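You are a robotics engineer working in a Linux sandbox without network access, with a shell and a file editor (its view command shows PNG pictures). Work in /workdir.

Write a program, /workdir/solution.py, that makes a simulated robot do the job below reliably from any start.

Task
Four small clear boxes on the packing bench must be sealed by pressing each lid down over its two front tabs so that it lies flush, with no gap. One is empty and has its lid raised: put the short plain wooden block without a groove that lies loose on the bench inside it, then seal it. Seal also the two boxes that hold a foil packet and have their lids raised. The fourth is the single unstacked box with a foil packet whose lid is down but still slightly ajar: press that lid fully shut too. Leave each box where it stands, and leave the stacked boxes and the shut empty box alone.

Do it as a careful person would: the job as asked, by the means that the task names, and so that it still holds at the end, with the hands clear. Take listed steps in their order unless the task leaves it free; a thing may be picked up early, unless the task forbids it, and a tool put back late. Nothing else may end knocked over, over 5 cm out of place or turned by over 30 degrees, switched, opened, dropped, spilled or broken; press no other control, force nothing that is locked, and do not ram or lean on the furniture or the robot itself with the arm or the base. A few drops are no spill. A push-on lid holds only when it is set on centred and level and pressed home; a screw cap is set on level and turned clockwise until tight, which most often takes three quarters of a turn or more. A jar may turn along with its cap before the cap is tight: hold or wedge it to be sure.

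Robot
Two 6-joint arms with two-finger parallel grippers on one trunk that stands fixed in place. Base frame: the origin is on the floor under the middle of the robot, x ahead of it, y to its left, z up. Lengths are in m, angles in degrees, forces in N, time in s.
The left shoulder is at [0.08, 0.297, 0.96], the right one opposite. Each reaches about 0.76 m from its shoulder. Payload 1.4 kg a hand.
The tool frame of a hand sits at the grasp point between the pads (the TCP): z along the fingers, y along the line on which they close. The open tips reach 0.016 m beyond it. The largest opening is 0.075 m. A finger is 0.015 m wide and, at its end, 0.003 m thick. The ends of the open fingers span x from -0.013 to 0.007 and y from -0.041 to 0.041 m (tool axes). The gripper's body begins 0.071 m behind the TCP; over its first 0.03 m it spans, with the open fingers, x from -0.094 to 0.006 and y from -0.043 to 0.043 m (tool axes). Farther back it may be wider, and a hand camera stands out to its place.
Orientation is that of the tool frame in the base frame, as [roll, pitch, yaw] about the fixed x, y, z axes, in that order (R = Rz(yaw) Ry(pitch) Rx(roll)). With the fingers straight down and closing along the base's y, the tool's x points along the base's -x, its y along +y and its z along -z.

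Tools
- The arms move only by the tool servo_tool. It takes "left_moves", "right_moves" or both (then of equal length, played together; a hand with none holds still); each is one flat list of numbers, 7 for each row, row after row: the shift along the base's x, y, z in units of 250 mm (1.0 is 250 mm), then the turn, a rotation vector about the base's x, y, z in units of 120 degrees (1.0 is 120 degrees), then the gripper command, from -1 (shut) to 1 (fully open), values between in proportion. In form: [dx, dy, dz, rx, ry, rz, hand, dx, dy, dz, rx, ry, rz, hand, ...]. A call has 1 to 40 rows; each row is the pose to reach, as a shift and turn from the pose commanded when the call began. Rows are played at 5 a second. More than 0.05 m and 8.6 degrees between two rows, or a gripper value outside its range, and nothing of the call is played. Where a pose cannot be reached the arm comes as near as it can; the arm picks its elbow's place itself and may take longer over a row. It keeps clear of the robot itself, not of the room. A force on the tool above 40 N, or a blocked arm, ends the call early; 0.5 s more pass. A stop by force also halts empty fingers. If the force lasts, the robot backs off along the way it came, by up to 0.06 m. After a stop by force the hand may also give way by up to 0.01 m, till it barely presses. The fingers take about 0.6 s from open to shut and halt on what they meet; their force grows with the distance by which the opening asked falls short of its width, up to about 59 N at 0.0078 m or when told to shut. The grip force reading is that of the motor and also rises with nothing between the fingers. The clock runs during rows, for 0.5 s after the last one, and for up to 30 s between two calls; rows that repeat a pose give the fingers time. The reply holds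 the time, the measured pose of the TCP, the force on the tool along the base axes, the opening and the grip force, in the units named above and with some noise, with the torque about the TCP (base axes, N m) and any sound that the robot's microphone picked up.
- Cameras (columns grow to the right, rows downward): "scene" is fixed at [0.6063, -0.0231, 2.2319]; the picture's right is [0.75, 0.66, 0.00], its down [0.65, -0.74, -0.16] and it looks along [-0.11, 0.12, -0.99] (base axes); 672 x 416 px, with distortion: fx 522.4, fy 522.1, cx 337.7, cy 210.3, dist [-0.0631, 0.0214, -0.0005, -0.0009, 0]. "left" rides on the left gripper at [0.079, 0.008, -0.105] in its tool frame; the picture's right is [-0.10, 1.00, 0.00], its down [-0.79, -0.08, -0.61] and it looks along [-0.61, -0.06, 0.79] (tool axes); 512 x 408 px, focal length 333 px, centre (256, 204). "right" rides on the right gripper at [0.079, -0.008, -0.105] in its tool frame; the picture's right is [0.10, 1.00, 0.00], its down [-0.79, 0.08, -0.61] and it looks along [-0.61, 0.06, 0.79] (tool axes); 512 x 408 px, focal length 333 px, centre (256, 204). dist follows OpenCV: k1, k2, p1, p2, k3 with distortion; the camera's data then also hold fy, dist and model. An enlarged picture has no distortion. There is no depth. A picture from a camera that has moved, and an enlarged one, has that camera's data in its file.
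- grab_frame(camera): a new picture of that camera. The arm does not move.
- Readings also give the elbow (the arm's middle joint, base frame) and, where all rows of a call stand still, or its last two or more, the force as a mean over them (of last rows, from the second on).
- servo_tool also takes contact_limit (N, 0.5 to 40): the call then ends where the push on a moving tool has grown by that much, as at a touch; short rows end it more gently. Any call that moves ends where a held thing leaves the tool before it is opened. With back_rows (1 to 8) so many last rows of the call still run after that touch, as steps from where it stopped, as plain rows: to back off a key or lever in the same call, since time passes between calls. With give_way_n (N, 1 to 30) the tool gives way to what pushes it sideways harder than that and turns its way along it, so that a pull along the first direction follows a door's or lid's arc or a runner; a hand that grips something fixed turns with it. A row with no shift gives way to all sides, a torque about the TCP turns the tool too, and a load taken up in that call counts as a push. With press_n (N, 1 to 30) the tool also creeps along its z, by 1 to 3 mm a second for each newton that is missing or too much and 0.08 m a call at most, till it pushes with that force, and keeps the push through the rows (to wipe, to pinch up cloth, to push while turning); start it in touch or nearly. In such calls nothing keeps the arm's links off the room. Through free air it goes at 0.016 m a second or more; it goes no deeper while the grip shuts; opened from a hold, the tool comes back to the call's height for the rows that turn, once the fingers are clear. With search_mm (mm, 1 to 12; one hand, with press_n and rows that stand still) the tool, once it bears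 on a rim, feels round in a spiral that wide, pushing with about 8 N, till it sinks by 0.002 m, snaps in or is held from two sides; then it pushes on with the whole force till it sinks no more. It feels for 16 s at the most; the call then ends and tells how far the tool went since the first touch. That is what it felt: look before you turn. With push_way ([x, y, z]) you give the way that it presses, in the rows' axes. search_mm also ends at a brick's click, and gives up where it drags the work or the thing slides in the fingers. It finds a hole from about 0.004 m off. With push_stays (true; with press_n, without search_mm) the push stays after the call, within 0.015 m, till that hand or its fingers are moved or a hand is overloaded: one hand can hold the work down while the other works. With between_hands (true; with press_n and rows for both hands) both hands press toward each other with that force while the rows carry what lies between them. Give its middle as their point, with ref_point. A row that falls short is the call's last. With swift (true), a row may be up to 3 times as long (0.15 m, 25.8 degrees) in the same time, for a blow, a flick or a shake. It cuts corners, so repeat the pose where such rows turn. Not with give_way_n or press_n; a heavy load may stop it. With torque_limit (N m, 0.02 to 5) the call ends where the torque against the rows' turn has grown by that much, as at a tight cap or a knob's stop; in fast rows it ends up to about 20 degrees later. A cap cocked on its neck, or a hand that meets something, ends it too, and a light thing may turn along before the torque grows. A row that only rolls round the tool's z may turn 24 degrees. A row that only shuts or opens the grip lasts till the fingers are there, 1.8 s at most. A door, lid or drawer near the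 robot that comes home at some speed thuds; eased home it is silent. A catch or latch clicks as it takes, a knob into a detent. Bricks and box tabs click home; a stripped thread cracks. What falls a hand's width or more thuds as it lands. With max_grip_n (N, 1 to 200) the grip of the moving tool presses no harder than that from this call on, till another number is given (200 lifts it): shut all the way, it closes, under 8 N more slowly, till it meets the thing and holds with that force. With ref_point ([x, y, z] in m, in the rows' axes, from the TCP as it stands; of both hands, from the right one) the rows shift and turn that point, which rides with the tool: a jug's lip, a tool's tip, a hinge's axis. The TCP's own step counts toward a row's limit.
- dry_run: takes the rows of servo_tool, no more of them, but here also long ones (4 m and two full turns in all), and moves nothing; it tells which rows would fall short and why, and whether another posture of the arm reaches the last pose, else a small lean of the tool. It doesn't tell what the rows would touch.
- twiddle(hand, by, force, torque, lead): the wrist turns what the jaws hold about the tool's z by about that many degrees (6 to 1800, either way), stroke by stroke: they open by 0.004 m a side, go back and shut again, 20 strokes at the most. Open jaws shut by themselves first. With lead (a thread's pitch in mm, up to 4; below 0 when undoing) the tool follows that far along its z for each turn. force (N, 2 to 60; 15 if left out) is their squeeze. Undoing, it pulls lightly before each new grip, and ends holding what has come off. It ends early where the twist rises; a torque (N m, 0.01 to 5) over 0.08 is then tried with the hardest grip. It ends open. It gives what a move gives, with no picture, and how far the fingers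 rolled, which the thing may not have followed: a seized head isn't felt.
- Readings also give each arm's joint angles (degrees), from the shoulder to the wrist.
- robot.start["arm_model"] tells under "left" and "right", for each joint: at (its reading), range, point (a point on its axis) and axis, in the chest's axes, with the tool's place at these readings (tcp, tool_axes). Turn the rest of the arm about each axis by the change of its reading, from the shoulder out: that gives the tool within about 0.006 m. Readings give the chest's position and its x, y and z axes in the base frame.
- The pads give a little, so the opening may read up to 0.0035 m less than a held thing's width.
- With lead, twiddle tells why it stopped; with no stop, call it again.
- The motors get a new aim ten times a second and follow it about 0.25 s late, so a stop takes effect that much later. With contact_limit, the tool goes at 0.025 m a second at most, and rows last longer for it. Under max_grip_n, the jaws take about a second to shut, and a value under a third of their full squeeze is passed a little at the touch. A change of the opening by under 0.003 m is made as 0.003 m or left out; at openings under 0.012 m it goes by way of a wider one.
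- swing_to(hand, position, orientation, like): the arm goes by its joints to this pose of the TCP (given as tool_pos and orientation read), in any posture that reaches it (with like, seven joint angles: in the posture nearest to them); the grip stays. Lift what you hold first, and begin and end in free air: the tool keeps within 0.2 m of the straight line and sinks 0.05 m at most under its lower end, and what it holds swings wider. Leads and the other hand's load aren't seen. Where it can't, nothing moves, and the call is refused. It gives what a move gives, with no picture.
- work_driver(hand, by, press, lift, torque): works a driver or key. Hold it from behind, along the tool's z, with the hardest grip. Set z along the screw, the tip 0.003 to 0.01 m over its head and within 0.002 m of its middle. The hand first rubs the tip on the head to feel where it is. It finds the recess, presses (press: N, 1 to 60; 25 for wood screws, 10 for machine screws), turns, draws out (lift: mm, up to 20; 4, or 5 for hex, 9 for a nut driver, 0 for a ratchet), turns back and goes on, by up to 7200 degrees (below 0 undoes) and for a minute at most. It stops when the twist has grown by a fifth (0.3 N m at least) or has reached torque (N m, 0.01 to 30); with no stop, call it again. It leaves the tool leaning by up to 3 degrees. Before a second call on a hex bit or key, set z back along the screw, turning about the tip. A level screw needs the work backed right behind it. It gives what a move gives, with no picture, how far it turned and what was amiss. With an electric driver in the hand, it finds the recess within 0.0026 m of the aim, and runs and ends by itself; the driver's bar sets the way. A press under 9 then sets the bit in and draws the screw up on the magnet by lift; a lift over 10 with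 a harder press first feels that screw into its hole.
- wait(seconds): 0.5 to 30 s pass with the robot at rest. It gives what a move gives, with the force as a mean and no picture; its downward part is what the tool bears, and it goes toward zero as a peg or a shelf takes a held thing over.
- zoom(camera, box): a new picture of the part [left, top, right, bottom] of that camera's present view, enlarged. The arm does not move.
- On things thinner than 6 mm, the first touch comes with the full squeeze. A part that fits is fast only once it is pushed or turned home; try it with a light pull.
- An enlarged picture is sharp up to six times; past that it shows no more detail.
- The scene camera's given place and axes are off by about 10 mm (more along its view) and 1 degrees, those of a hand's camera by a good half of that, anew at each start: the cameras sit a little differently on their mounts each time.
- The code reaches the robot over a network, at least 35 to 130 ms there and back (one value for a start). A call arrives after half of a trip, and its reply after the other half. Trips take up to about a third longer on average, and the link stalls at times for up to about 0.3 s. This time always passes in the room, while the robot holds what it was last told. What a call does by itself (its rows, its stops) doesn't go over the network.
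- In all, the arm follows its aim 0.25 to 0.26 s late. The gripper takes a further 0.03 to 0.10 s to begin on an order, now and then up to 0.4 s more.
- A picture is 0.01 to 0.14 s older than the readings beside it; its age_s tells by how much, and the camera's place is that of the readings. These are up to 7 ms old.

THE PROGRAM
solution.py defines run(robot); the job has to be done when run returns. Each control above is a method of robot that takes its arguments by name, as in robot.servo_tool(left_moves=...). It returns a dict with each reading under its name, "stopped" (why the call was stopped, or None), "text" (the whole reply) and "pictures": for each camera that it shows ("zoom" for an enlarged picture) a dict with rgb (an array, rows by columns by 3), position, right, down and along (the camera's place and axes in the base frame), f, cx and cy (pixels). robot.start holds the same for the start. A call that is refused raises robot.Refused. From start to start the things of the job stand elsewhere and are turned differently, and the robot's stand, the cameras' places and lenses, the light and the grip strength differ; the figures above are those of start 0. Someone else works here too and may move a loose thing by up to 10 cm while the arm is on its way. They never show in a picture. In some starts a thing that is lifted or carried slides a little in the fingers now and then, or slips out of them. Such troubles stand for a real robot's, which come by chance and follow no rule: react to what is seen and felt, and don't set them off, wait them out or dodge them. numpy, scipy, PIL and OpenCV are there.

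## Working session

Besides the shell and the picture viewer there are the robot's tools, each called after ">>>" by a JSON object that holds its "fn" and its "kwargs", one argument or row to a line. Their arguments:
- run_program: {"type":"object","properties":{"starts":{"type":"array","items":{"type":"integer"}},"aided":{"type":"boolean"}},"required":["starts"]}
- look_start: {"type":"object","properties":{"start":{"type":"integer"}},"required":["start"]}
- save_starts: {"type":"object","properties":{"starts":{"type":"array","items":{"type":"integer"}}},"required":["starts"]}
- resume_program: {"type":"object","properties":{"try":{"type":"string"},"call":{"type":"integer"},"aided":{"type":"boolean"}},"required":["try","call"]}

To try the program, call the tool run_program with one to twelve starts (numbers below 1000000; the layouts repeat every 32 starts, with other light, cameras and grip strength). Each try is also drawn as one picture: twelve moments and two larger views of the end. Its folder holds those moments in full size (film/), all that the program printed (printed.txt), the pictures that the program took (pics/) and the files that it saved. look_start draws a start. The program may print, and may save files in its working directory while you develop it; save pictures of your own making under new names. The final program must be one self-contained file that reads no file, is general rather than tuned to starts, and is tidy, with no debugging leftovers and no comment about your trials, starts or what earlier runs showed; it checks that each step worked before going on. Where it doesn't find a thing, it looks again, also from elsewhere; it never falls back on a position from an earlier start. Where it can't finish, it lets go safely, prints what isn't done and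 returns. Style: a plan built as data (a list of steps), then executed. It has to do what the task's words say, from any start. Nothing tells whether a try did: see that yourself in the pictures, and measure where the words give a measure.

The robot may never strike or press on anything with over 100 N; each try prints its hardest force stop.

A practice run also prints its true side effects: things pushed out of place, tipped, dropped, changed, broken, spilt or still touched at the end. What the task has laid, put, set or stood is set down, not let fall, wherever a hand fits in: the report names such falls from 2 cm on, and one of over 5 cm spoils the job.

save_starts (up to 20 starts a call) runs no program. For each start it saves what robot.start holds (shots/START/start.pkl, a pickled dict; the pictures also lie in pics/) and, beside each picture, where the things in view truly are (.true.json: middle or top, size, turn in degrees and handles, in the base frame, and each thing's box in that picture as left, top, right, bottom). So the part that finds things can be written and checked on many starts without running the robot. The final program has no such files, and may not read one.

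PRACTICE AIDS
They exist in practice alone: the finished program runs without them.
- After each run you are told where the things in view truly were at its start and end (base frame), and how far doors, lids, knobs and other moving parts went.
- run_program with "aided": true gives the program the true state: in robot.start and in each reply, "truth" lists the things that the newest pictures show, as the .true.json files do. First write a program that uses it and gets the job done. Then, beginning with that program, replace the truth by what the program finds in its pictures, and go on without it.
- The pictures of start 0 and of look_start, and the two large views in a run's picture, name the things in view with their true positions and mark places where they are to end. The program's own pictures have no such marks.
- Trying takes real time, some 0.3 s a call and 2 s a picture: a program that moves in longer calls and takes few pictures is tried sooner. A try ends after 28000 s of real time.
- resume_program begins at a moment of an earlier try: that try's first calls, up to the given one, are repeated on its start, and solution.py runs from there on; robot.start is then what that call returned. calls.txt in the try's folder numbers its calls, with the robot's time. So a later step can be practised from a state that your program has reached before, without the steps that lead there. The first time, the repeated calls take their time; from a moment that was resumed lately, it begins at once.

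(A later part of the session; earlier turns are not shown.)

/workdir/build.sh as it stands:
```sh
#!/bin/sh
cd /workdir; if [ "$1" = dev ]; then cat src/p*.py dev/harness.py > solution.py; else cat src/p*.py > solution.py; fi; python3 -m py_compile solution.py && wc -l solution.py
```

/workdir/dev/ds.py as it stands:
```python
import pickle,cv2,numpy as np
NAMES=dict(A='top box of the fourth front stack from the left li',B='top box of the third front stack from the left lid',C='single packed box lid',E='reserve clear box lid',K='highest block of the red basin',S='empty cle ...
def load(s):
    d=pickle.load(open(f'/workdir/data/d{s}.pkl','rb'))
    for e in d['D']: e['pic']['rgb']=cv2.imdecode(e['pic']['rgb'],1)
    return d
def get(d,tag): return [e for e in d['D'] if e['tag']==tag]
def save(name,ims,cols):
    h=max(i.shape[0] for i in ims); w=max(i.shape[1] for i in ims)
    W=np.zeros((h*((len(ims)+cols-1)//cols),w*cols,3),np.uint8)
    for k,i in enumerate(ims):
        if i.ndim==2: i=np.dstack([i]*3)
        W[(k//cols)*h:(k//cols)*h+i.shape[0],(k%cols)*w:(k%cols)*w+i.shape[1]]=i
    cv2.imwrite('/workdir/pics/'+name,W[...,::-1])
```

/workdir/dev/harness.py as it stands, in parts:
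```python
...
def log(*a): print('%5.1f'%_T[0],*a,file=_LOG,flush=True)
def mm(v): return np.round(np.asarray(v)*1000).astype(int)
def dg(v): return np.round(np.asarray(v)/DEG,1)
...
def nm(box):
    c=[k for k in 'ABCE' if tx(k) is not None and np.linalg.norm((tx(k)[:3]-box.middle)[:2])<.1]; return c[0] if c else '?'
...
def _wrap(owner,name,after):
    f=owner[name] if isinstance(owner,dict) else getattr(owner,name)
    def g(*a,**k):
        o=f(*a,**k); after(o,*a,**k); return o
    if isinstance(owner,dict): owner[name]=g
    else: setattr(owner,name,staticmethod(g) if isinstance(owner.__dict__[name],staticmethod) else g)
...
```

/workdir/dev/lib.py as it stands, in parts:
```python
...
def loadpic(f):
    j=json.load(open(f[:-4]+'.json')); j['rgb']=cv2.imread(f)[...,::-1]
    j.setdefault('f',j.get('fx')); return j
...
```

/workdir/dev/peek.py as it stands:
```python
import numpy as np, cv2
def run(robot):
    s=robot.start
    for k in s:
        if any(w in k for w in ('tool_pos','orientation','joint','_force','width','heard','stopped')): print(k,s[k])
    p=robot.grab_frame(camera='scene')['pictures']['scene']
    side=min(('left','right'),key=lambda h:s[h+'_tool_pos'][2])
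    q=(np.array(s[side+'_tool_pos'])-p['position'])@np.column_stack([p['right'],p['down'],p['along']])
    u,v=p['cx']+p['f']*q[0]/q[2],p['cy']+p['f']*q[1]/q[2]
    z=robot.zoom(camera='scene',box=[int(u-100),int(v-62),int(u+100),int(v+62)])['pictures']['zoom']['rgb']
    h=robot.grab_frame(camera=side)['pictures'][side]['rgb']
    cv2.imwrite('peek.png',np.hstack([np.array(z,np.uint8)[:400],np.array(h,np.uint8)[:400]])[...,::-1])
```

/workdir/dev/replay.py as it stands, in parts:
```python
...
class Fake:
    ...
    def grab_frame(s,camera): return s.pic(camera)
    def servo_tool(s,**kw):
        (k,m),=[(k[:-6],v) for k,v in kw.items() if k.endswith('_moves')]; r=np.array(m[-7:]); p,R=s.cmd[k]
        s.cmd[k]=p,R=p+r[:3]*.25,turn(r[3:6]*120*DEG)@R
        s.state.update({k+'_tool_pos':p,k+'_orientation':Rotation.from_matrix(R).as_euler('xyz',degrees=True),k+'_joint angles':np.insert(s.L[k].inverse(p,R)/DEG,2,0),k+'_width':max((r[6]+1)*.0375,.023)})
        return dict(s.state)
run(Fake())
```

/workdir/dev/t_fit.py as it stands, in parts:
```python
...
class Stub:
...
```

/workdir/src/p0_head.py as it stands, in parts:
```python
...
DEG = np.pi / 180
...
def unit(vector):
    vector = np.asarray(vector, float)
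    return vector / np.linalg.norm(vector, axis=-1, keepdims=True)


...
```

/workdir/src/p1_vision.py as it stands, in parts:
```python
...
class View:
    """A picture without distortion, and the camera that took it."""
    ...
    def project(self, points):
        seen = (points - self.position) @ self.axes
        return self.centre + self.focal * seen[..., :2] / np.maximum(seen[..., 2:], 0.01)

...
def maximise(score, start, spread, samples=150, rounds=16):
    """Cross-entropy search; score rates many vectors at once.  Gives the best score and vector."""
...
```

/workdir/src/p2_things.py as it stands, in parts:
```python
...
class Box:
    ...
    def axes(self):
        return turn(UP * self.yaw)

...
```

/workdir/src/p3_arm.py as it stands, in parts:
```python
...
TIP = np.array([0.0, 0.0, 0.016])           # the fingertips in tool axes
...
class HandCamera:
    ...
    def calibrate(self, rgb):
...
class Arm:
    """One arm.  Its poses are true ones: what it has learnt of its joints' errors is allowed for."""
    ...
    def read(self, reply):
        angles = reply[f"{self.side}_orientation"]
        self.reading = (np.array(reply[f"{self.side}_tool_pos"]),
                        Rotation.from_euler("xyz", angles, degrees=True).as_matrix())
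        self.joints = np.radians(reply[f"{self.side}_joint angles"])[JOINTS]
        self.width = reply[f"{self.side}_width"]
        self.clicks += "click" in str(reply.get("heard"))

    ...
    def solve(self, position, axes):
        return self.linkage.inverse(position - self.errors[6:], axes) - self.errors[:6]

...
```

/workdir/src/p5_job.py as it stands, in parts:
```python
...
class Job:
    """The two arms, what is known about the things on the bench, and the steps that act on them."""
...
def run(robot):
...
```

View /tmp/a.png

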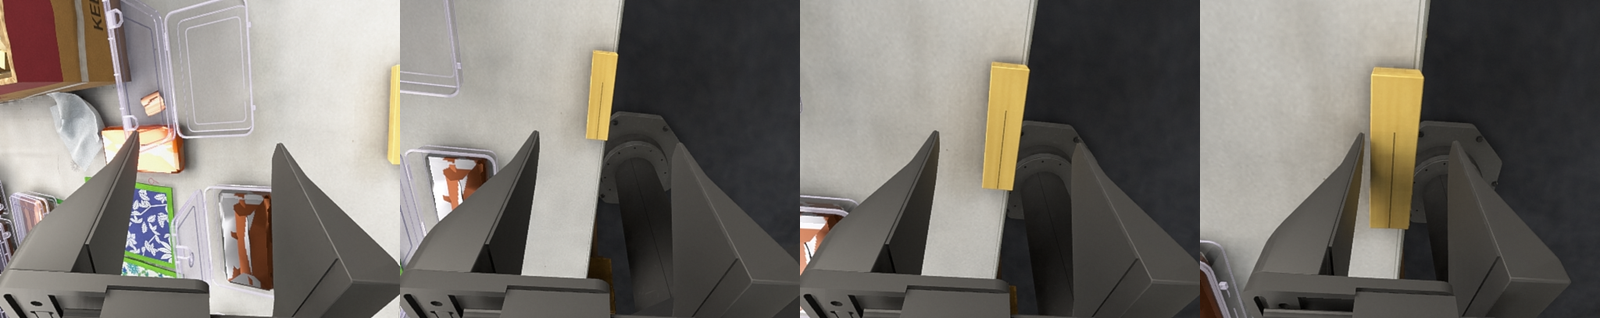

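```bash
cd /workdir && cat > dev/t_mount.py <<'E'
exec(open('/workdir/dev/lib.py').read())
from t_fit import Stub
from multiprocessing import Pool
def fit(cam,rgb):
    brightness = cv2.GaussianBlur(np.log(np.float32(rgb).mean(2) + 40), (0, 0), 1.0)
    edge = np.concatenate([np.linspace(a, b, 2 + int(np.linalg.norm(b - a) / 0.002), endpoint=False) for a, b in zip(cam.FINGER, cam.FINGER[1:])])
    def contrast(shifts):
        total = 0
        for side in (-1, 1):
            pixels = cam.mount.project(edge * [1, side, 1] - shifts[:, None])
            outward = unit(np.gradient(pixels, axis=1))[..., ::-1] * [-side, side]
            outside, inside = (cv2.remap(brightness, np.float32(pixels + gap * outward), None, cv2.INTER_LINEAR) for gap in (2, -2))
            total = total + np.clip(outside - inside,-.1,.5).mean(1)
        return total
    return maximise(contrast, np.zeros(3), [0.006] * 3, 800, 12)
def one(d):
    out=[]; r=Stub(0); F=sorted(glob.glob(d+'/pics/*.png'))
    for side in ('left','right'):
        a=Arm(r,side); cam=a.camera; p=loadpic(d+f'/pics/000_{side}.png'); v=View(p); cam.mount.focal=v.focal; cam.mount.centre=v.centre
        res=[]
        for f,g in zip(F,F[1:]):
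            if side in f and '/000_' not in f and 'zoom' in g and loadpic(g)['position'][2]<1.6:
                rgb=loadpic(f)['rgb']; res.append(fit(cam,rgb)); cam.calibrate(rgb)
        if res:
            err=[np.linalg.norm(x-cam.shift)*1000 for _,x in res]; sc=[s for s,_ in res]
            best=[err[int(np.argmax(sc[:i+1]))] for i in range(len(sc))]
            out.append((round(max(best),1),round(max(err),1),round(float(min(sc)),2),round(float(sc[0]),2),d.split('/')[-1],side))
    return out
if __name__=='__main__':
    D=[d for d in sorted(glob.glob('/workdir/runs/*_start*')) if '017'<d.split('/')[-1]<'032']
    R=sorted(sum(Pool(2).map(one,D),[]))[::-1]; print(len(R)); 
    for r in R[:10]: print(*r)
    print(np.median([r[0] for r in R]))
E
time python dev/t_mount.py
python - <<'E'
s=open('/workdir/dev/replay.py').read()
s=s.replace("run(Fake())","""CL=list(sys.argv[3]) if len(sys.argv)>3 else []
def _bd(arm,clicks,lag): arm.clicks+=int(CL.pop(0)) if CL else 1
Job.bear_down=staticmethod(_bd)
_wrap(globals(),'choose_press',lambda o,arm,box,r,so:o.cost<999 and log('press',nm(box),arm.side,'cost %.1f'%o.cost,'q',dg(arm.solve(o.position,o.axes)),'tilt %.0f'%(np.arccos(-o.axes[2,2])/DEG),'spot',mm((o.position+o.axes@TIP-box.middle)@box.axes)))
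run(Fake())""")
open('/workdir/dev/replay.py','w').write(s)
E
python dev/replay.py 031_start500028 2>&1 | tail -1; grep -v " box " /tmp/log.txt | tail -14| cut -c7-220; tail -12 runs/031_start500028/calls.txt | tr '\n' ';'
```

```text
100
15.5 66.1 0.23 0.23 030_start500064 right
11.4 14.7 0.31 0.58 025_start128029 left
7.3 44.3 0.17 0.46 017_start63 left
2.0 19.3 0.35 0.63 025_start128029 right
2.0 2.0 0.59 0.59 030_start500064 left
1.7 1.7 0.8 0.8 021_start7687 right
1.6 1.6 0.73 0.73 030_start128029 right
1.5 2.2 0.69 0.73 022_start78 right
1.5 1.5 0.75 0.85 022_start36 right
1.4 1.4 0.73 0.73 025_start160006 right
0.7
real 39 cpu 41
>> done: press home the lid of the second open box
press C left cost 5.1 q [ 18.3  77.7  32.   24.3  99.6 104.6] tilt 43 spot [-21   0  13]
press C right cost 9.1 q [ 27.6  91.6  28.4 -11.5 103.8  88.6] tilt 73 spot [-21 -20  13]
PIC 129_left.png
fit C tint 0.050 0.29 d [14 -1 13] [ 0.1 -0.3 -0.6] lid 3.8 dist 0.34 dep 59
  insp left err (array([-5,  4,  3]), 0.6, 3.8) dq [-0.1  1.   1.4  1.9  2.4  0.6] [-6 -3  6] mount [-1  5  0]
press C left cost 5.0 q [ 17.9  78.   31.8  19.9  99.4 104.2] tilt 47 spot [-21   0  13]
PIC 133_left.png
shift [ 2 -2  0]
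  edge left [0.732 0.07  0.837] off [-2 -1 -5] [0.3 0.3 0.2] tilt 47 lag [-0. -0.  0. -0. -0. -0.] F [0.5, 1.3, 0.0]
  edge left [0.732 0.07  0.824] off [0 0 0] [-0. -0. -0.] tilt 47 lag [-0. -0.  0. -0. -0. -0.] F [0.5, 1.3, 0.0]
  edge left [0.732 0.07  0.814] off [0 0 0] [-0. -0. -0.] tilt 47 lag [-0. -0.  0. -0. -0. -0.] F [0.5, 1.3, 0.0]
>> done: press home the lid of the ajar box
>> done: clear the hands
107 191.8 s servo_tool;108 193.8 s servo_tool;109 193.9 s grab_frame;110 195.5 s servo_tool;111 196.7 s servo_tool;112 197.9 s servo_tool;113 200.8 s servo_tool;114 204.2 s servo_tool;115 208.3 s servo_tool;116 209.5 s servo_tool;117 211.5 s servo_tool;118 218.7 s servo_tool;
real	0m44.614s
user	1m17.995s
sys	0m5.772s
```

```bash
cd /workdir && ls runs/031_start500028/film; cp dev/peek.py solution.py; for f in runs/02[0-4]*/log.txt runs/017*/log.txt; do echo "${f:5:15} $(tac $f | awk '/fit C/{exit} {print}' | tac | grep 'push\|MOVED C\|STOP s' | sed 's/.*push tip/p/; s/ q .*lag/ lag/; s/ F .*//; s/.*MOVED C/M/; s/.*STOP.*/STOP/; s/  */ /g' | sed 's/p \[[^]]*\] lag \[ *[^ ]* [^ ]* [^ ]* \([^ ]*\) \([^ ]*\) .*/p(\1,\2)/' | tr '\n' ' ') $(grep edge $f | tail -1 | grep -o 'tilt [0-9]*')"; done
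```

```text
00_0s.png
01_28s.png
02_40s.png
03_56s.png
04_67s.png
05_92s.png
06_103s.png
07_126s.png
08_143s.png
09_173s.png
10_194s.png
11_219s.png
020_start150/lo M [4 0 0] z 0.79 p(1.8,-0.2)  tilt 49
020_start40/log M [2 8 0] z 0.79 p(0.7,-0.6)  tilt 51
020_start49/log M [7 3 0] z 0.79 p(1.2,-0.5) M [6 3 0] z 0.79 p(2.8,-0.6) M [-3 6 0] z 0.79 p(1.5,-0.3)  tilt 45
020_start56/log M [6 0 0] z 0.79 p(-2.7,-0.6) M [3 0 0] z 0.79 p(-0.1,-0.7)  tilt 51
020_start60/log M [9 4 0] z 0.79 p(1.4,-0.6)  tilt 45
020_start89/log M [ 7 -1 0] z 0.79 p(1.8,-0.1) M [4 0 0] z 0.79 p(-1.1,-0.3)  tilt 45
021_start1281/l STOP p(0.2,0.2) p(-0.1,-0.3) p(0.7,-0.3)  tilt 49
021_start12813/ p(-0.4,-0.1) p(-0.4,0.) p(0.1,0.1) p(-1.1,-0.4)  tilt 41
021_start2562/l p(-0.4,0.) p(0.2,0.3) p(0.3,0.) p(0.6,-0.3)  tilt 50
021_start320020 p(0.1,0.1) p(0.1,0.5) p(0.1,0.5) p(0.8,0.1) p(1.7,-0.2)  tilt 47
021_start64015/ p(1.7,0.1) p(1.7,-0.1) p(0.5,0.) p(-0.1,0.4) p(-0.3,0.5) p(0.1,-0.5)  tilt 51
021_start7687/l p(0.1,0.1) p(0.2,0.) p(0.8,0.1) p(2.1,-0.2)  tilt 69
022_start36/log M [3 9 0] z 0.79 p(1.2,-0.7) M [-2 5 0] z 0.79 p(1.1,-1.7)  tilt 38
022_start37/log M [6 0 0] z 0.79 p(3.4,-0.4)  tilt 52
022_start42/log M [ 6 11 0] z 0.79 p(-0.4,-0.7)  tilt 38
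022_start43/log  tilt 40
022_start55/log M [ 2 -2 0] z 0.79 p(-1.6,0.)  tilt 53
022_start78/log M [ 5 -1 0] z 0.79 p(-2.5,0.)  tilt 41
023_start38/log M [4 0 1] z 0.791 p(2.6,-0.2)  tilt 65
023_start43/log M [4 2 0] z 0.79 M [ 3 10 0] z 0.79 p(2.1,-0.6)  tilt 40
023_start48/log M [9 0 0] z 0.79 p(2.3,0.3)  tilt 47
023_start50/log M [4 8 0] z 0.79 p(-3.1,-1.4)  tilt 53
024_start36/log M [ 7 10 0] z 0.79 p(4.1,-0.7) M [-2 4 0] z 0.79 p(2.3,-1.1)  tilt 38
024_start38/log M [ 6 -2 0] z 0.79 p(0.6,0.)  tilt 67
024_start42/log M [2 7 1] z 0.791 p(2.1,-0.9)  tilt 38
024_start50/log M [0 7 0] z 0.79 p(0.2,-0.6)  tilt 55
017_start118/lo M [5 0 0] z 0.79 p(0.2,-0.4)  tilt 47
017_start32/log M [3 3 0] z 0.79 M [ 3 10 0] z 0.79 p(1.8,-0.2)  tilt 36
017_start53/log M [ 4 -5 0] z 0.79 p(-0.2,-0.6)  tilt 59
017_start57/log M [ 8 -2 1] z 0.791 p(1.9,0.1)  tilt 45
017_start62/log M [5 9 0] z 0.79 p(1.8,-0.1)  tilt 47
017_start63/log M [ 1 -8 0] z 0.79 p(-0.5,-0.3)  tilt 51
```

>>> {"fn": "resume_program", "kwargs": {
  "try": "031_start500028",
  "call": 114
}}

```text
start 500028: the program crashed; ended at 204 s after 2 calls; force stops 0; side effects: box work lid is still touched; picture: runs/034_start500028/film.png
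truly, at the start (base frame, m): highest block of the red basin middle [0.201, -0.072, 0.771], turned -83.0 degrees; reserve clear box top [0.359, -0.197, 0.763], turned -89.0 degrees; reserve clear box lid middle [0.413, -0.196, 0.841], turned to 85.0 degrees (shut 0.0, open 175.0); top box of the fourth front stack from the left li middle [0.393, 0.243, 0.841], turned to 80.0 degrees (shut 0.0, open 175.0); top box of the third front stack from the left lid middle [0.376, 0.023, 0.841], turned to 80.0 degrees (shut 0.0, open 175.0); single packed box lid middle [0.767, 0.065, 0.801], turned to 3.8 degrees (shut 0.0, open 175.0); reserve clear box middle [0.357, -0.197, 0.773], turned -89.0 degrees; boxed foil packet middle [0.347, 0.243, 0.775], turned -89.0 degrees; top box of the fourth front stack from the left middle [0.341, 0.243, 0.773], turned -89.0 degrees; boxed foil packet middle [0.324, 0.022, 0.775], turned -89.0 degrees; top box of the third front stack from the left middle [0.324, 0.022, 0.773], turned -89.0 degrees; square foil scrap middle [0.458, -0.168, 0.763], its own corners [[0.47, -0.15, 0.76], [0.438, -0.159, 0.76], [0.446, -0.186, 0.764], [0.478, -0.177, 0.765]], 100% lying open; loose foil packet middle [0.484, -0.102, 0.771], turned 0.0 degrees; half-round grooved block middle [0.572, -0.265, 0.9], turned 158.0 degrees; long foil scrap middle [0.424, 0.329, 0.761], its own corners [[0.41, 0.355, 0.76], [0.415, 0.3, 0.76], [0.438, 0.302, 0.76], [0.433, 0.357, 0.76]], 100% lying open; grooved block middle [0.585, -0.236, 0.869], turned -1.0 degrees
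truly, at the end (base frame, m): highest block of the red basin middle [0.359, -0.2, 0.775], turned -92.0 degrees; reserve clear box top [0.359, -0.197, 0.763], turned -89.0 degrees; reserve clear box lid middle [0.358, -0.197, 0.794], turned to -0.0 degrees (shut 0.0, open 175.0); top box of the fourth front stack from the left li middle [0.342, 0.243, 0.794], turned to -0.0 degrees (shut 0.0, open 175.0); top box of the third front stack from the left lid middle [0.325, 0.022, 0.794], turned to -0.0 degrees (shut 0.0, open 175.0); single packed box lid middle [0.777, 0.069, 0.8], turned to 3.5 degrees (shut 0.0, open 175.0); single box's foil packet middle [0.783, 0.069, 0.779], turned -93.0 degrees; single packed box middle [0.776, 0.069, 0.777], turned -93.0 degrees; leaf print mat middle [0.718, 0.093, 0.762], its own corners [[0.658, 0.19, 0.762], [0.637, 0.016, 0.762], [0.775, -0.002, 0.762], [0.796, 0.171, 0.762]], 100% lying open; stacked clear box lid middle [0.949, 0.145, 0.829], turned to -0.0 degrees (shut 0.0, open 175.0); boxed foil packet middle [0.944, -0.014, 0.775], turned -89.0 degrees; stacked clear box lid middle [0.949, 0.145, 0.794], turned to -0.0 degrees (shut 0.0, open 175.0); stacked clear box middle [0.948, 0.145, 0.809], turned -90.0 degrees; stacked clear box lid middle [0.948, -0.014, 0.794], turned to -0.0 degrees (shut 0.0, open 175.0); blue flowered mat middle [0.54, 0.028, 0.762], its own corners [[0.45, 0.106, 0.762], [0.444, -0.039, 0.762], [0.628, -0.048, 0.762], [0.634, 0.097, 0.762]], 100% lying open; stacked clear box lid middle [0.949, -0.015, 0.829], turned to -0.0 degrees (shut 0.0, open 175.0)
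truly, parts that move: reserve clear box lid turns from 0 (shut) to 175 (open) degrees: 85 at the start, -0 to 85 on the way, -0 at the end; top box of the fourth front stack from the left li turns from 0 (shut) to 175 (open) degrees: 80 at the start, -0 to 80 on the way, -0 at the end; top box of the third front stack from the left lid turns from 0 (shut) to 175 (open) degrees: 80 at the start, -0 to 80 on the way, -0 at the end; single packed box lid turns from 0 (shut) to 175 (open) degrees: 3.8 at the start, 3.5 to 3.8 on the way, 3.5 at the end; empty clear box lid turns from 0 (shut) to 175 (open) degrees: 0 at the start, 0 to 0 on the way, 0 at the end; stacked clear box lid turns from 0 (shut) to 175 (open) degrees: -0 at the start, -0 to -0 on the way, -0 at the end; stacked clear box lid turns from 0 (shut) to 175 (open) degrees: -0 at the start, -0 to -0 on the way, -0 at the end; stacked clear box lid turns from 0 (shut) to 175 (open) degrees: -0 at the start, -0 to -0 on the way, -0 at the end
stopped None
left_tool_pos [0.754, 0.0617, 0.8437]
left_orientation [-126.0, -6.0, -91.2]
left_force [7.5, -1.4, -0.4]
left_width 0.0
left_grip_force 38.7
left_joint angles [17.9, 79.1, 0.0, 31.4, 15.9, 99.9, 104.7]
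right_tool_pos [0.0994, -0.5323, 1.0594]
right_orientation [180.0, 19.2, 96.2]
right_force [0.3, -3.3, 1.5]
right_width 0.075
right_grip_force 0.0
right_joint angles [-80.2, -13.1, 0.0, 97.4, 76.5, 91.2, 3.4]
left joints allow a turn about the tool's z of [10.0, -10.0]
Traceback (most recent call last):
  File "solution.py", line 10, in run
    z=robot.zoom(camera='scene',box=[int(u-100),int(v-62),int(u+100),int(v+62)])['pictures']['zoom']['rgb']
      ~~~~~~~~~~^^^^^^^^^^^^^^^^^^^^^^^^^^^^^^^^^^^^^^^^^^^^^^^^^^^^^^^^^^^^^^^^
Refused: 423 is not a number from 0 to 416
```

```bash
cd /workdir && ./build.sh; cp runs/034_start500028/peek.png /tmp/p.png
```

```text
1403 solution.pycp: cannot stat 'runs/034_start500028/peek.png': No such file or directory
```

View /tmp/p.png

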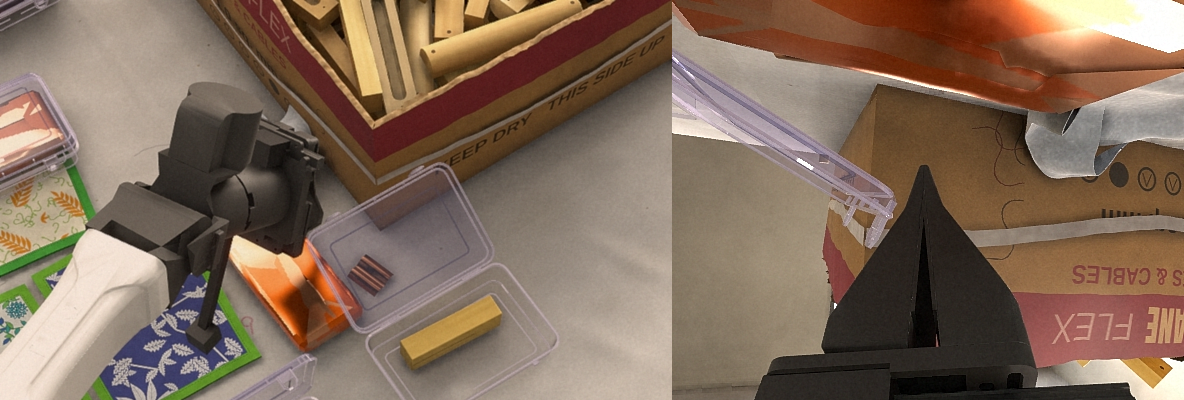

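```bash
cd /workdir && sed -i 's/^    z=robot.zoom/    u,v=np.clip(u,100,572),np.clip(v,62,354)\n    z=robot.zoom/' dev/peek.py && cp dev/peek.py solution.py
```

```text
(no output)
```

>>> {"fn": "resume_program", "kwargs": {
  "try": "031_start500028",
  "call": 115
}}

```text
start 500028: the program ran to its end; ended at 209 s after 3 calls; force stops 0; side effects: box work lid is still touched; picture: runs/035_start500028/film.png
truly, at the start (base frame, m): highest block of the red basin middle [0.201, -0.072, 0.771], turned -83.0 degrees; reserve clear box top [0.359, -0.197, 0.763], turned -89.0 degrees; reserve clear box lid middle [0.413, -0.196, 0.841], turned to 85.0 degrees (shut 0.0, open 175.0); top box of the fourth front stack from the left li middle [0.393, 0.243, 0.841], turned to 80.0 degrees (shut 0.0, open 175.0); top box of the third front stack from the left lid middle [0.376, 0.023, 0.841], turned to 80.0 degrees (shut 0.0, open 175.0); single packed box lid middle [0.767, 0.065, 0.801], turned to 3.8 degrees (shut 0.0, open 175.0); reserve clear box middle [0.357, -0.197, 0.773], turned -89.0 degrees; boxed foil packet middle [0.347, 0.243, 0.775], turned -89.0 degrees; top box of the fourth front stack from the left middle [0.341, 0.243, 0.773], turned -89.0 degrees; boxed foil packet middle [0.324, 0.022, 0.775], turned -89.0 degrees; top box of the third front stack from the left middle [0.324, 0.022, 0.773], turned -89.0 degrees; square foil scrap middle [0.458, -0.168, 0.763], its own corners [[0.47, -0.15, 0.76], [0.438, -0.159, 0.76], [0.446, -0.186, 0.764], [0.478, -0.177, 0.765]], 100% lying open; loose foil packet middle [0.484, -0.102, 0.771], turned 0.0 degrees; half-round grooved block middle [0.572, -0.265, 0.9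], turned 158.0 degrees; long foil scrap middle [0.424, 0.329, 0.761], its own corners [[0.41, 0.355, 0.76], [0.415, 0.3, 0.76], [0.438, 0.302, 0.76], [0.433, 0.357, 0.76]], 100% lying open; grooved block middle [0.585, -0.236, 0.869], turned -1.0 degrees
truly, at the end (base frame, m): highest block of the red basin middle [0.359, -0.2, 0.775], turned -92.0 degrees; reserve clear box top [0.359, -0.197, 0.763], turned -89.0 degrees; reserve clear box lid middle [0.358, -0.197, 0.794], turned to -0.0 degrees (shut 0.0, open 175.0); top box of the fourth front stack from the left li middle [0.342, 0.243, 0.794], turned to -0.0 degrees (shut 0.0, open 175.0); top box of the third front stack from the left lid middle [0.325, 0.022, 0.794], turned to -0.0 degrees (shut 0.0, open 175.0); single packed box lid middle [0.775, 0.07, 0.797], turned to -0.0 degrees (shut 0.0, open 175.0); single box's foil packet middle [0.781, 0.07, 0.779], turned -93.0 degrees; single packed box middle [0.774, 0.071, 0.777], turned -93.0 degrees; leaf print mat middle [0.718, 0.093, 0.762], its own corners [[0.659, 0.19, 0.762], [0.637, 0.016, 0.762], [0.775, -0.002, 0.762], [0.796, 0.171, 0.762]], 100% lying open; blue flowered mat middle [0.54, 0.028, 0.762], its own corners [[0.45, 0.106, 0.762], [0.444, -0.039, 0.762], [0.628, -0.048, 0.762], [0.634, 0.097, 0.762]], 100% lying open; stacked clear box lid middle [0.949, 0.145, 0.829], turned to -0.0 degrees (shut 0.0, open 175.0); stacked clear box lid middle [0.949, 0.145, 0.794], turned to -0.0 degrees (shut 0.0, open 175.0); boxed foil packet middle [0.944, -0.014, 0.775], turned -89.0 degrees; stacked clear box middle [0.948, 0.145, 0.809], turned -90.0 degrees; boxed foil packet middle [0.948, 0.145, 0.775], turned -91.0 degrees; stacked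 clear box lid middle [0.948, -0.014, 0.794], turned to -0.0 degrees (shut 0.0, open 175.0)
truly, parts that move: reserve clear box lid turns from 0 (shut) to 175 (open) degrees: 85 at the start, -0 to 85 on the way, -0 at the end; top box of the fourth front stack from the left li turns from 0 (shut) to 175 (open) degrees: 80 at the start, -0 to 80 on the way, -0 at the end; top box of the third front stack from the left lid turns from 0 (shut) to 175 (open) degrees: 80 at the start, -0 to 80 on the way, -0 at the end; single packed box lid turns from 0 (shut) to 175 (open) degrees: 3.8 at the start, -0 to 3.8 on the way, -0 at the end; stacked clear box lid turns from 0 (shut) to 175 (open) degrees: -0 at the start, -0 to -0 on the way, -0 at the end; stacked clear box lid turns from 0 (shut) to 175 (open) degrees: -0 at the start, -0 to -0 on the way, -0 at the end; stacked clear box lid turns from 0 (shut) to 175 (open) degrees: -0 at the start, -0 to -0 on the way, -0 at the end; stacked clear box lid turns from 0 (shut) to 175 (open) degrees: -0 at the start, -0 to -0 on the way, -0 at the end
stopped None
left_tool_pos [0.7548, 0.0631, 0.8402]
left_orientation [-127.4, -6.1, -91.1]
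left_force [9.9, -2.5, -0.5]
left_width 0.0
left_grip_force 39.0
left_joint angles [17.7, 81.9, 0.0, 25.5, 20.3, 99.5, 104.9]
right_tool_pos [0.0994, -0.5322, 1.0594]
right_orientation [180.0, 19.2, 96.2]
right_force [0.2, -3.3, 1.6]
right_width 0.075
right_grip_force 0.0
right_joint angles [-80.2, -13.1, 0.0, 97.4, 76.5, 91.2, 3.4]
left joints allow a turn about the tool's z of [0.0, -10.0]
heard click
```

```bash
cd /workdir && ./build.sh; python - <<'E'
import cv2,numpy as np
a=cv2.imread('runs/035_start500028/peek.png'); b=cv2.imread('runs/031_start500028/pics/133_left.png')[:400]
cv2.imwrite('/tmp/p.png',np.hstack([a,b]))
E
```

```text
1403 solution.py
```

View /tmp/p.png

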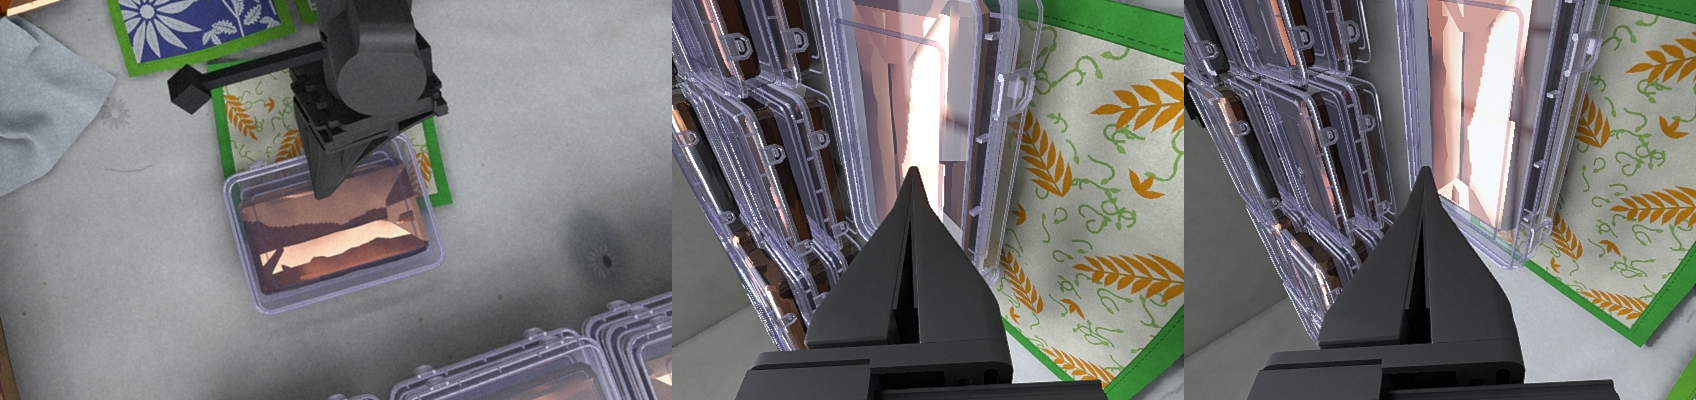

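```bash
cd /workdir && cp dev/peek.py solution.py
```

```text
(no output)
```

>>> {"fn": "resume_program", "kwargs": {
  "try": "031_start500028",
  "call": 117
}}

```text
start 500028: the program ran to its end; ended at 212 s after 3 calls; force stops 0; side effects: box work was pushed out of place; box work lid is still touched; picture: runs/036_start500028/film.png
truly, at the start (base frame, m): highest block of the red basin middle [0.201, -0.072, 0.771], turned -83.0 degrees; reserve clear box top [0.359, -0.197, 0.763], turned -89.0 degrees; reserve clear box lid middle [0.413, -0.196, 0.841], turned to 85.0 degrees (shut 0.0, open 175.0); top box of the fourth front stack from the left li middle [0.393, 0.243, 0.841], turned to 80.0 degrees (shut 0.0, open 175.0); top box of the third front stack from the left lid middle [0.376, 0.023, 0.841], turned to 80.0 degrees (shut 0.0, open 175.0); single packed box lid middle [0.767, 0.065, 0.801], turned to 3.8 degrees (shut 0.0, open 175.0); reserve clear box middle [0.357, -0.197, 0.773], turned -89.0 degrees; boxed foil packet middle [0.347, 0.243, 0.775], turned -89.0 degrees; top box of the fourth front stack from the left middle [0.341, 0.243, 0.773], turned -89.0 degrees; boxed foil packet middle [0.324, 0.022, 0.775], turned -89.0 degrees; top box of the third front stack from the left middle [0.324, 0.022, 0.773], turned -89.0 degrees; square foil scrap middle [0.458, -0.168, 0.763], its own corners [[0.47, -0.15, 0.76], [0.438, -0.159, 0.76], [0.446, -0.186, 0.764], [0.478, -0.177, 0.765]], 100% lying open; loose foil packet middle [0.484, -0.102, 0.771], turned 0.0 degrees; half-round grooved block middle [0.572, -0.265, 0.9], turned 158.0 degrees; long foil scrap middle [0.424, 0.329, 0.761], its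 own corners [[0.41, 0.355, 0.76], [0.415, 0.3, 0.76], [0.438, 0.302, 0.76], [0.433, 0.357, 0.76]], 100% lying open; grooved block middle [0.585, -0.236, 0.869], turned -1.0 degrees
truly, at the end (base frame, m): highest block of the red basin middle [0.359, -0.2, 0.775], turned -92.0 degrees; reserve clear box top [0.359, -0.197, 0.763], turned -89.0 degrees; reserve clear box lid middle [0.358, -0.197, 0.794], turned to -0.0 degrees (shut 0.0, open 175.0); top box of the fourth front stack from the left li middle [0.342, 0.243, 0.794], turned to -0.0 degrees (shut 0.0, open 175.0); top box of the third front stack from the left lid middle [0.325, 0.022, 0.794], turned to -0.0 degrees (shut 0.0, open 175.0); single packed box lid middle [0.771, 0.071, 0.925], turned to 0.0 degrees (shut 0.0, open 175.0); single packed box middle [0.767, 0.076, 0.905], turned -94.0 degrees; single box's foil packet middle [0.778, 0.073, 0.905], turned -94.0 degrees; leaf print mat middle [0.718, 0.093, 0.762], its own corners [[0.659, 0.19, 0.762], [0.637, 0.016, 0.762], [0.775, -0.002, 0.762], [0.796, 0.171, 0.762]], 100% lying open; stacked clear box lid middle [0.949, 0.145, 0.829], turned to -0.0 degrees (shut 0.0, open 175.0); stacked clear box lid middle [0.949, -0.015, 0.829], turned to -0.0 degrees (shut 0.0, open 175.0); boxed foil packet middle [0.953, 0.145, 0.811], turned -90.0 degrees; boxed foil packet middle [0.95, -0.015, 0.811], turned -89.0 degrees; stacked clear box middle [0.948, 0.145, 0.809], turned -90.0 degrees; stacked clear box middle [0.948, -0.015, 0.809], turned -89.0 degrees; stacked clear box lid middle [0.949, 0.145, 0.794], turned to -0.0 degrees (shut 0.0, open 175.0)
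truly, parts that move: reserve clear box lid turns from 0 (shut) to 175 (open) degrees: 85 at the start, -0 to 85 on the way, -0 at the end; top box of the fourth front stack from the left li turns from 0 (shut) to 175 (open) degrees: 80 at the start, -0 to 80 on the way, -0 at the end; top box of the third front stack from the left lid turns from 0 (shut) to 175 (open) degrees: 80 at the start, -0 to 80 on the way, -0 at the end; single packed box lid turns from 0 (shut) to 175 (open) degrees: 3.8 at the start, -0 to 3.8 on the way, 0 at the end; stacked clear box lid turns from 0 (shut) to 175 (open) degrees: -0 at the start, -0 to -0 on the way, -0 at the end; stacked clear box lid turns from 0 (shut) to 175 (open) degrees: -0 at the start, -0 to -0 on the way, -0 at the end; stacked clear box lid turns from 0 (shut) to 175 (open) degrees: -0 at the start, -0 to -0 on the way, -0 at the end; stacked clear box lid turns from 0 (shut) to 175 (open) degrees: -0 at the start, -0 to -0 on the way, -0 at the end
stopped None
left_tool_pos [0.7456, 0.0666, 0.9721]
left_orientation [-123.3, -7.5, -91.8]
left_force [12.6, -3.7, -0.8]
left_width 0.0
left_grip_force 39.6
left_joint angles [17.6, 67.5, 0.0, 27.9, 28.0, 99.1, 104.9]
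right_tool_pos [0.0994, -0.5322, 1.0594]
right_orientation [180.0, 19.2, 96.2]
right_force [0.2, -3.3, 1.6]
right_width 0.075
right_grip_force 0.0
right_joint angles [-80.2, -13.1, 0.0, 97.4, 76.5, 91.2, 3.4]
left joints allow a turn about the tool's z of [0.0, -10.0]
```

```bash
cd /workdir && ./build.sh; python - <<'E'
import cv2,numpy as np
a=cv2.imread('runs/036_start500028/peek.png'); b=cv2.imread('runs/035_start500028/peek.png')[130:230,862:962]
cv2.imwrite('/tmp/p.png',np.hstack([a,cv2.resize(b,None,fx=4,fy=4,interpolation=cv2.INTER_CUBIC)]))
E
```

```text
1403 solution.py
```

View /tmp/p.png

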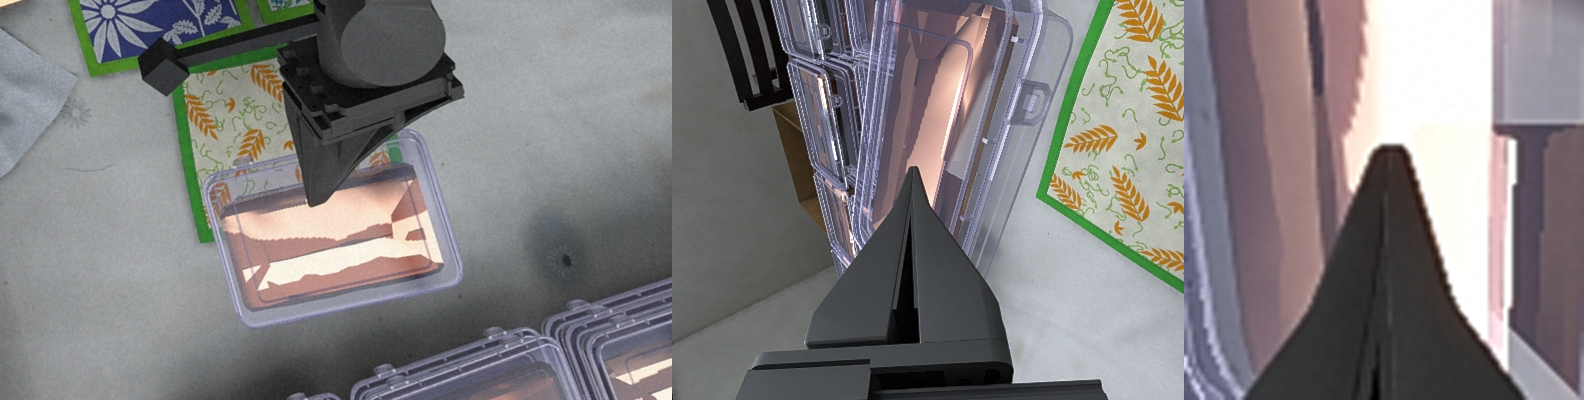

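```bash
cd /workdir; cat > dev/e7.py <<'E'
import numpy as np, cv2
STEPS=[('up',[0,0,.012],-1),('up',[0,0,.012],-1),('up',[0,0,.008],-1),('wait',[0,0,0],-1),('open',[0,0,0],-.75),('wait',[0,0,0],-.75),('wait',[0,0,0],-.75),('open',[0,0,.008],-.3),('wait',[0,0,0],-.3),('shut',[0,0,0],-1),('up',[0,0,.01],-1)]
def run(robot):
    def show(tag,r):
        g=robot.grab_frame(camera='left'); t=[t for t in g['truth'] if t['name']=='single packed box lid']
        print(tag,r['t'],r['left_tool_pos'],r['left_width'],t and (t[0]['centre'],t[0]['pivot'][2]),r.get('heard') or '',r['stopped'] or '')
    show('start',robot.start)
    for tag,d,h in STEPS:
        show(tag,robot.servo_tool(left_moves=[*(np.array(d[:3])/.25).tolist(),*(list(np.array(d[3:])/120) or [0,0,0]),h]*2))
E
cp dev/e7.py solution.py
```

```text
(no output)
```

>>> {"fn": "resume_program", "kwargs": {
  "try": "031_start500028",
  "call": 115,
  "aided": true
}}

```text
start 500028: the program ran to its end; ended at 221 s after 23 calls; force stops 0; side effects: none; picture: runs/037_start500028/film.png
truly, at the start (base frame, m): highest block of the red basin middle [0.201, -0.072, 0.771], turned -83.0 degrees; reserve clear box top [0.359, -0.197, 0.763], turned -89.0 degrees; reserve clear box lid middle [0.413, -0.196, 0.841], turned to 85.0 degrees (shut 0.0, open 175.0); top box of the fourth front stack from the left li middle [0.393, 0.243, 0.841], turned to 80.0 degrees (shut 0.0, open 175.0); top box of the third front stack from the left lid middle [0.376, 0.023, 0.841], turned to 80.0 degrees (shut 0.0, open 175.0); single packed box lid middle [0.767, 0.065, 0.801], turned to 3.8 degrees (shut 0.0, open 175.0); reserve clear box middle [0.357, -0.197, 0.773], turned -89.0 degrees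; boxed foil packet middle [0.347, 0.243, 0.775], turned -89.0 degrees; top box of the fourth front stack from the left middle [0.341, 0.243, 0.773], turned -89.0 degrees; boxed foil packet middle [0.324, 0.022, 0.775], turned -89.0 degrees; top box of the third front stack from the left middle [0.324, 0.022, 0.773], turned -89.0 degrees; square foil scrap middle [0.458, -0.168, 0.763], its own corners [[0.47, -0.15, 0.76], [0.438, -0.159, 0.76], [0.446, -0.186, 0.764], [0.478, -0.177, 0.765]], 100% lying open; loose foil packet middle [0.484, -0.102, 0.771], turned 0.0 degrees; half-round grooved block middle [0.572, -0.265, 0.9], turned 158.0 degrees; long foil scrap middle [0.424, 0.329, 0.761], its own corners [[0.41, 0.355, 0.76], [0.415, 0.3, 0.76], [0.438, 0.302, 0.76], [0.433, 0.357, 0.76]], 100% lying open; grooved block middle [0.585, -0.236, 0.869], turned -1.0 degrees
truly, at the end (base frame, m): highest block of the red basin middle [0.359, -0.2, 0.775], turned -92.0 degrees; reserve clear box top [0.359, -0.197, 0.763], turned -89.0 degrees; reserve clear box lid middle [0.358, -0.197, 0.794], turned to -0.0 degrees (shut 0.0, open 175.0); top box of the fourth front stack from the left li middle [0.342, 0.243, 0.794], turned to -0.0 degrees (shut 0.0, open 175.0); top box of the third front stack from the left lid middle [0.325, 0.022, 0.794], turned to -0.0 degrees (shut 0.0, open 175.0); single packed box lid middle [0.759, 0.074, 0.797], turned to -0.0 degrees (shut 0.0, open 175.0); single box's foil packet middle [0.768, 0.073, 0.779], turned -93.0 degrees; single packed box middle [0.758, 0.074, 0.777], turned -93.0 degrees; leaf print mat middle [0.718, 0.094, 0.762], its own corners [[0.658, 0.19, 0.762], [0.637, 0.017, 0.762], [0.775, -0.001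, 0.762], [0.796, 0.172, 0.762]], 100% lying open; blue flowered mat middle [0.54, 0.028, 0.762], its own corners [[0.45, 0.106, 0.762], [0.444, -0.039, 0.762], [0.628, -0.048, 0.762], [0.634, 0.097, 0.762]], 100% lying open; stacked clear box lid middle [0.949, 0.145, 0.829], turned to -0.0 degrees (shut 0.0, open 175.0); stacked clear box lid middle [0.949, -0.015, 0.829], turned to -0.0 degrees (shut 0.0, open 175.0); stacked clear box middle [0.948, 0.145, 0.809], turned -90.0 degrees; stacked clear box lid middle [0.949, 0.145, 0.794], turned to -0.0 degrees (shut 0.0, open 175.0); boxed foil packet middle [0.95, -0.015, 0.811], turned -89.0 degrees; boxed foil packet middle [0.953, 0.145, 0.811], turned -90.0 degrees
truly, parts that move: reserve clear box lid turns from 0 (shut) to 175 (open) degrees: 85 at the start, -0 to 85 on the way, -0 at the end; top box of the fourth front stack from the left li turns from 0 (shut) to 175 (open) degrees: 80 at the start, -0 to 80 on the way, -0 at the end; top box of the third front stack from the left lid turns from 0 (shut) to 175 (open) degrees: 80 at the start, -0 to 80 on the way, -0 at the end; single packed box lid turns from 0 (shut) to 175 (open) degrees: 3.8 at the start, -0 to 3.8 on the way, -0 at the end; stacked clear box lid turns from 0 (shut) to 175 (open) degrees: -0 at the start, -0 to -0 on the way, -0 at the end; stacked clear box lid turns from 0 (shut) to 175 (open) degrees: -0 at the start, -0 to -0 on the way, -0 at the end; stacked clear box lid turns from 0 (shut) to 175 (open) degrees: -0 at the start, -0 to -0 on the way, -0 at the end; stacked clear box lid turns from 0 (shut) to 175 (open) degrees: -0 at the start, -0 to -0 on the way, -0 at the end
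start 208.3 [0.7548, 0.0631, 0.8402] 0.0 ([0.775, 0.07, 0.797], 0.79) click 
up 209.4 [0.7529, 0.0635, 0.8413] 0.0 ([0.774, 0.071, 0.798], 0.791)  
up 210.4 [0.7485, 0.0646, 0.8437] 0.0 ([0.769, 0.072, 0.8], 0.792)  
up 211.5 [0.746, 0.0648, 0.8452] 0.0 ([0.766, 0.072, 0.801], 0.794)  
wait 212.5 [0.746, 0.0648, 0.8453] 0.0 ([0.766, 0.072, 0.801], 0.794)  
open 213.8 [0.7467, 0.0644, 0.8486] 0.0099 ([0.762, 0.072, 0.801], 0.794)  
wait 214.8 [0.7467, 0.0644, 0.8486] 0.0099 ([0.762, 0.072, 0.801], 0.794)  
wait 215.9 [0.7467, 0.0644, 0.8486] 0.0099 ([0.762, 0.072, 0.801], 0.794)  
open 217.0 [0.7482, 0.0619, 0.8611] 0.026 ([0.759, 0.068, 0.807], 0.801)  
wait 218.0 [0.7478, 0.0619, 0.8604] 0.026 ([0.758, 0.068, 0.807], 0.8)  
shut 219.3 [0.7475, 0.0624, 0.867] 0.0 ([0.759, 0.074, 0.797], 0.791)  
up 220.4 [0.745, 0.0636, 0.8675] 0.0 ([0.759, 0.074, 0.797], 0.791)
```

```bash
cd /workdir && cat > dev/e7.py <<'E'
import numpy as np, cv2
def run(robot):
    def show(tag,r):
        g=robot.grab_frame(camera='left'); t=[t for t in g['truth'] if t['name']=='single packed box lid']
        print(tag,r['left_tool_pos'],r['left_width'],t and (t[0]['centre'],t[0]['pivot'][2]),r.get('heard') or '',r['stopped'] or '')
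        return t[0]['centre'][2]
    def go(tag,dz,h,n=2): return show(tag,robot.servo_tool(left_moves=[0,0,dz/.25,0,0,0,h]*n))
    show('start',robot.start); go('up',.02,-1)
    for i in range(6):
        if go('up',.025,-1)<.801: break
        go('down',-.025,-1); go('open',0,-.3,3); go('shut',0,-1,3)
E
cp dev/e7.py solution.py
```

```text
(no output)
```

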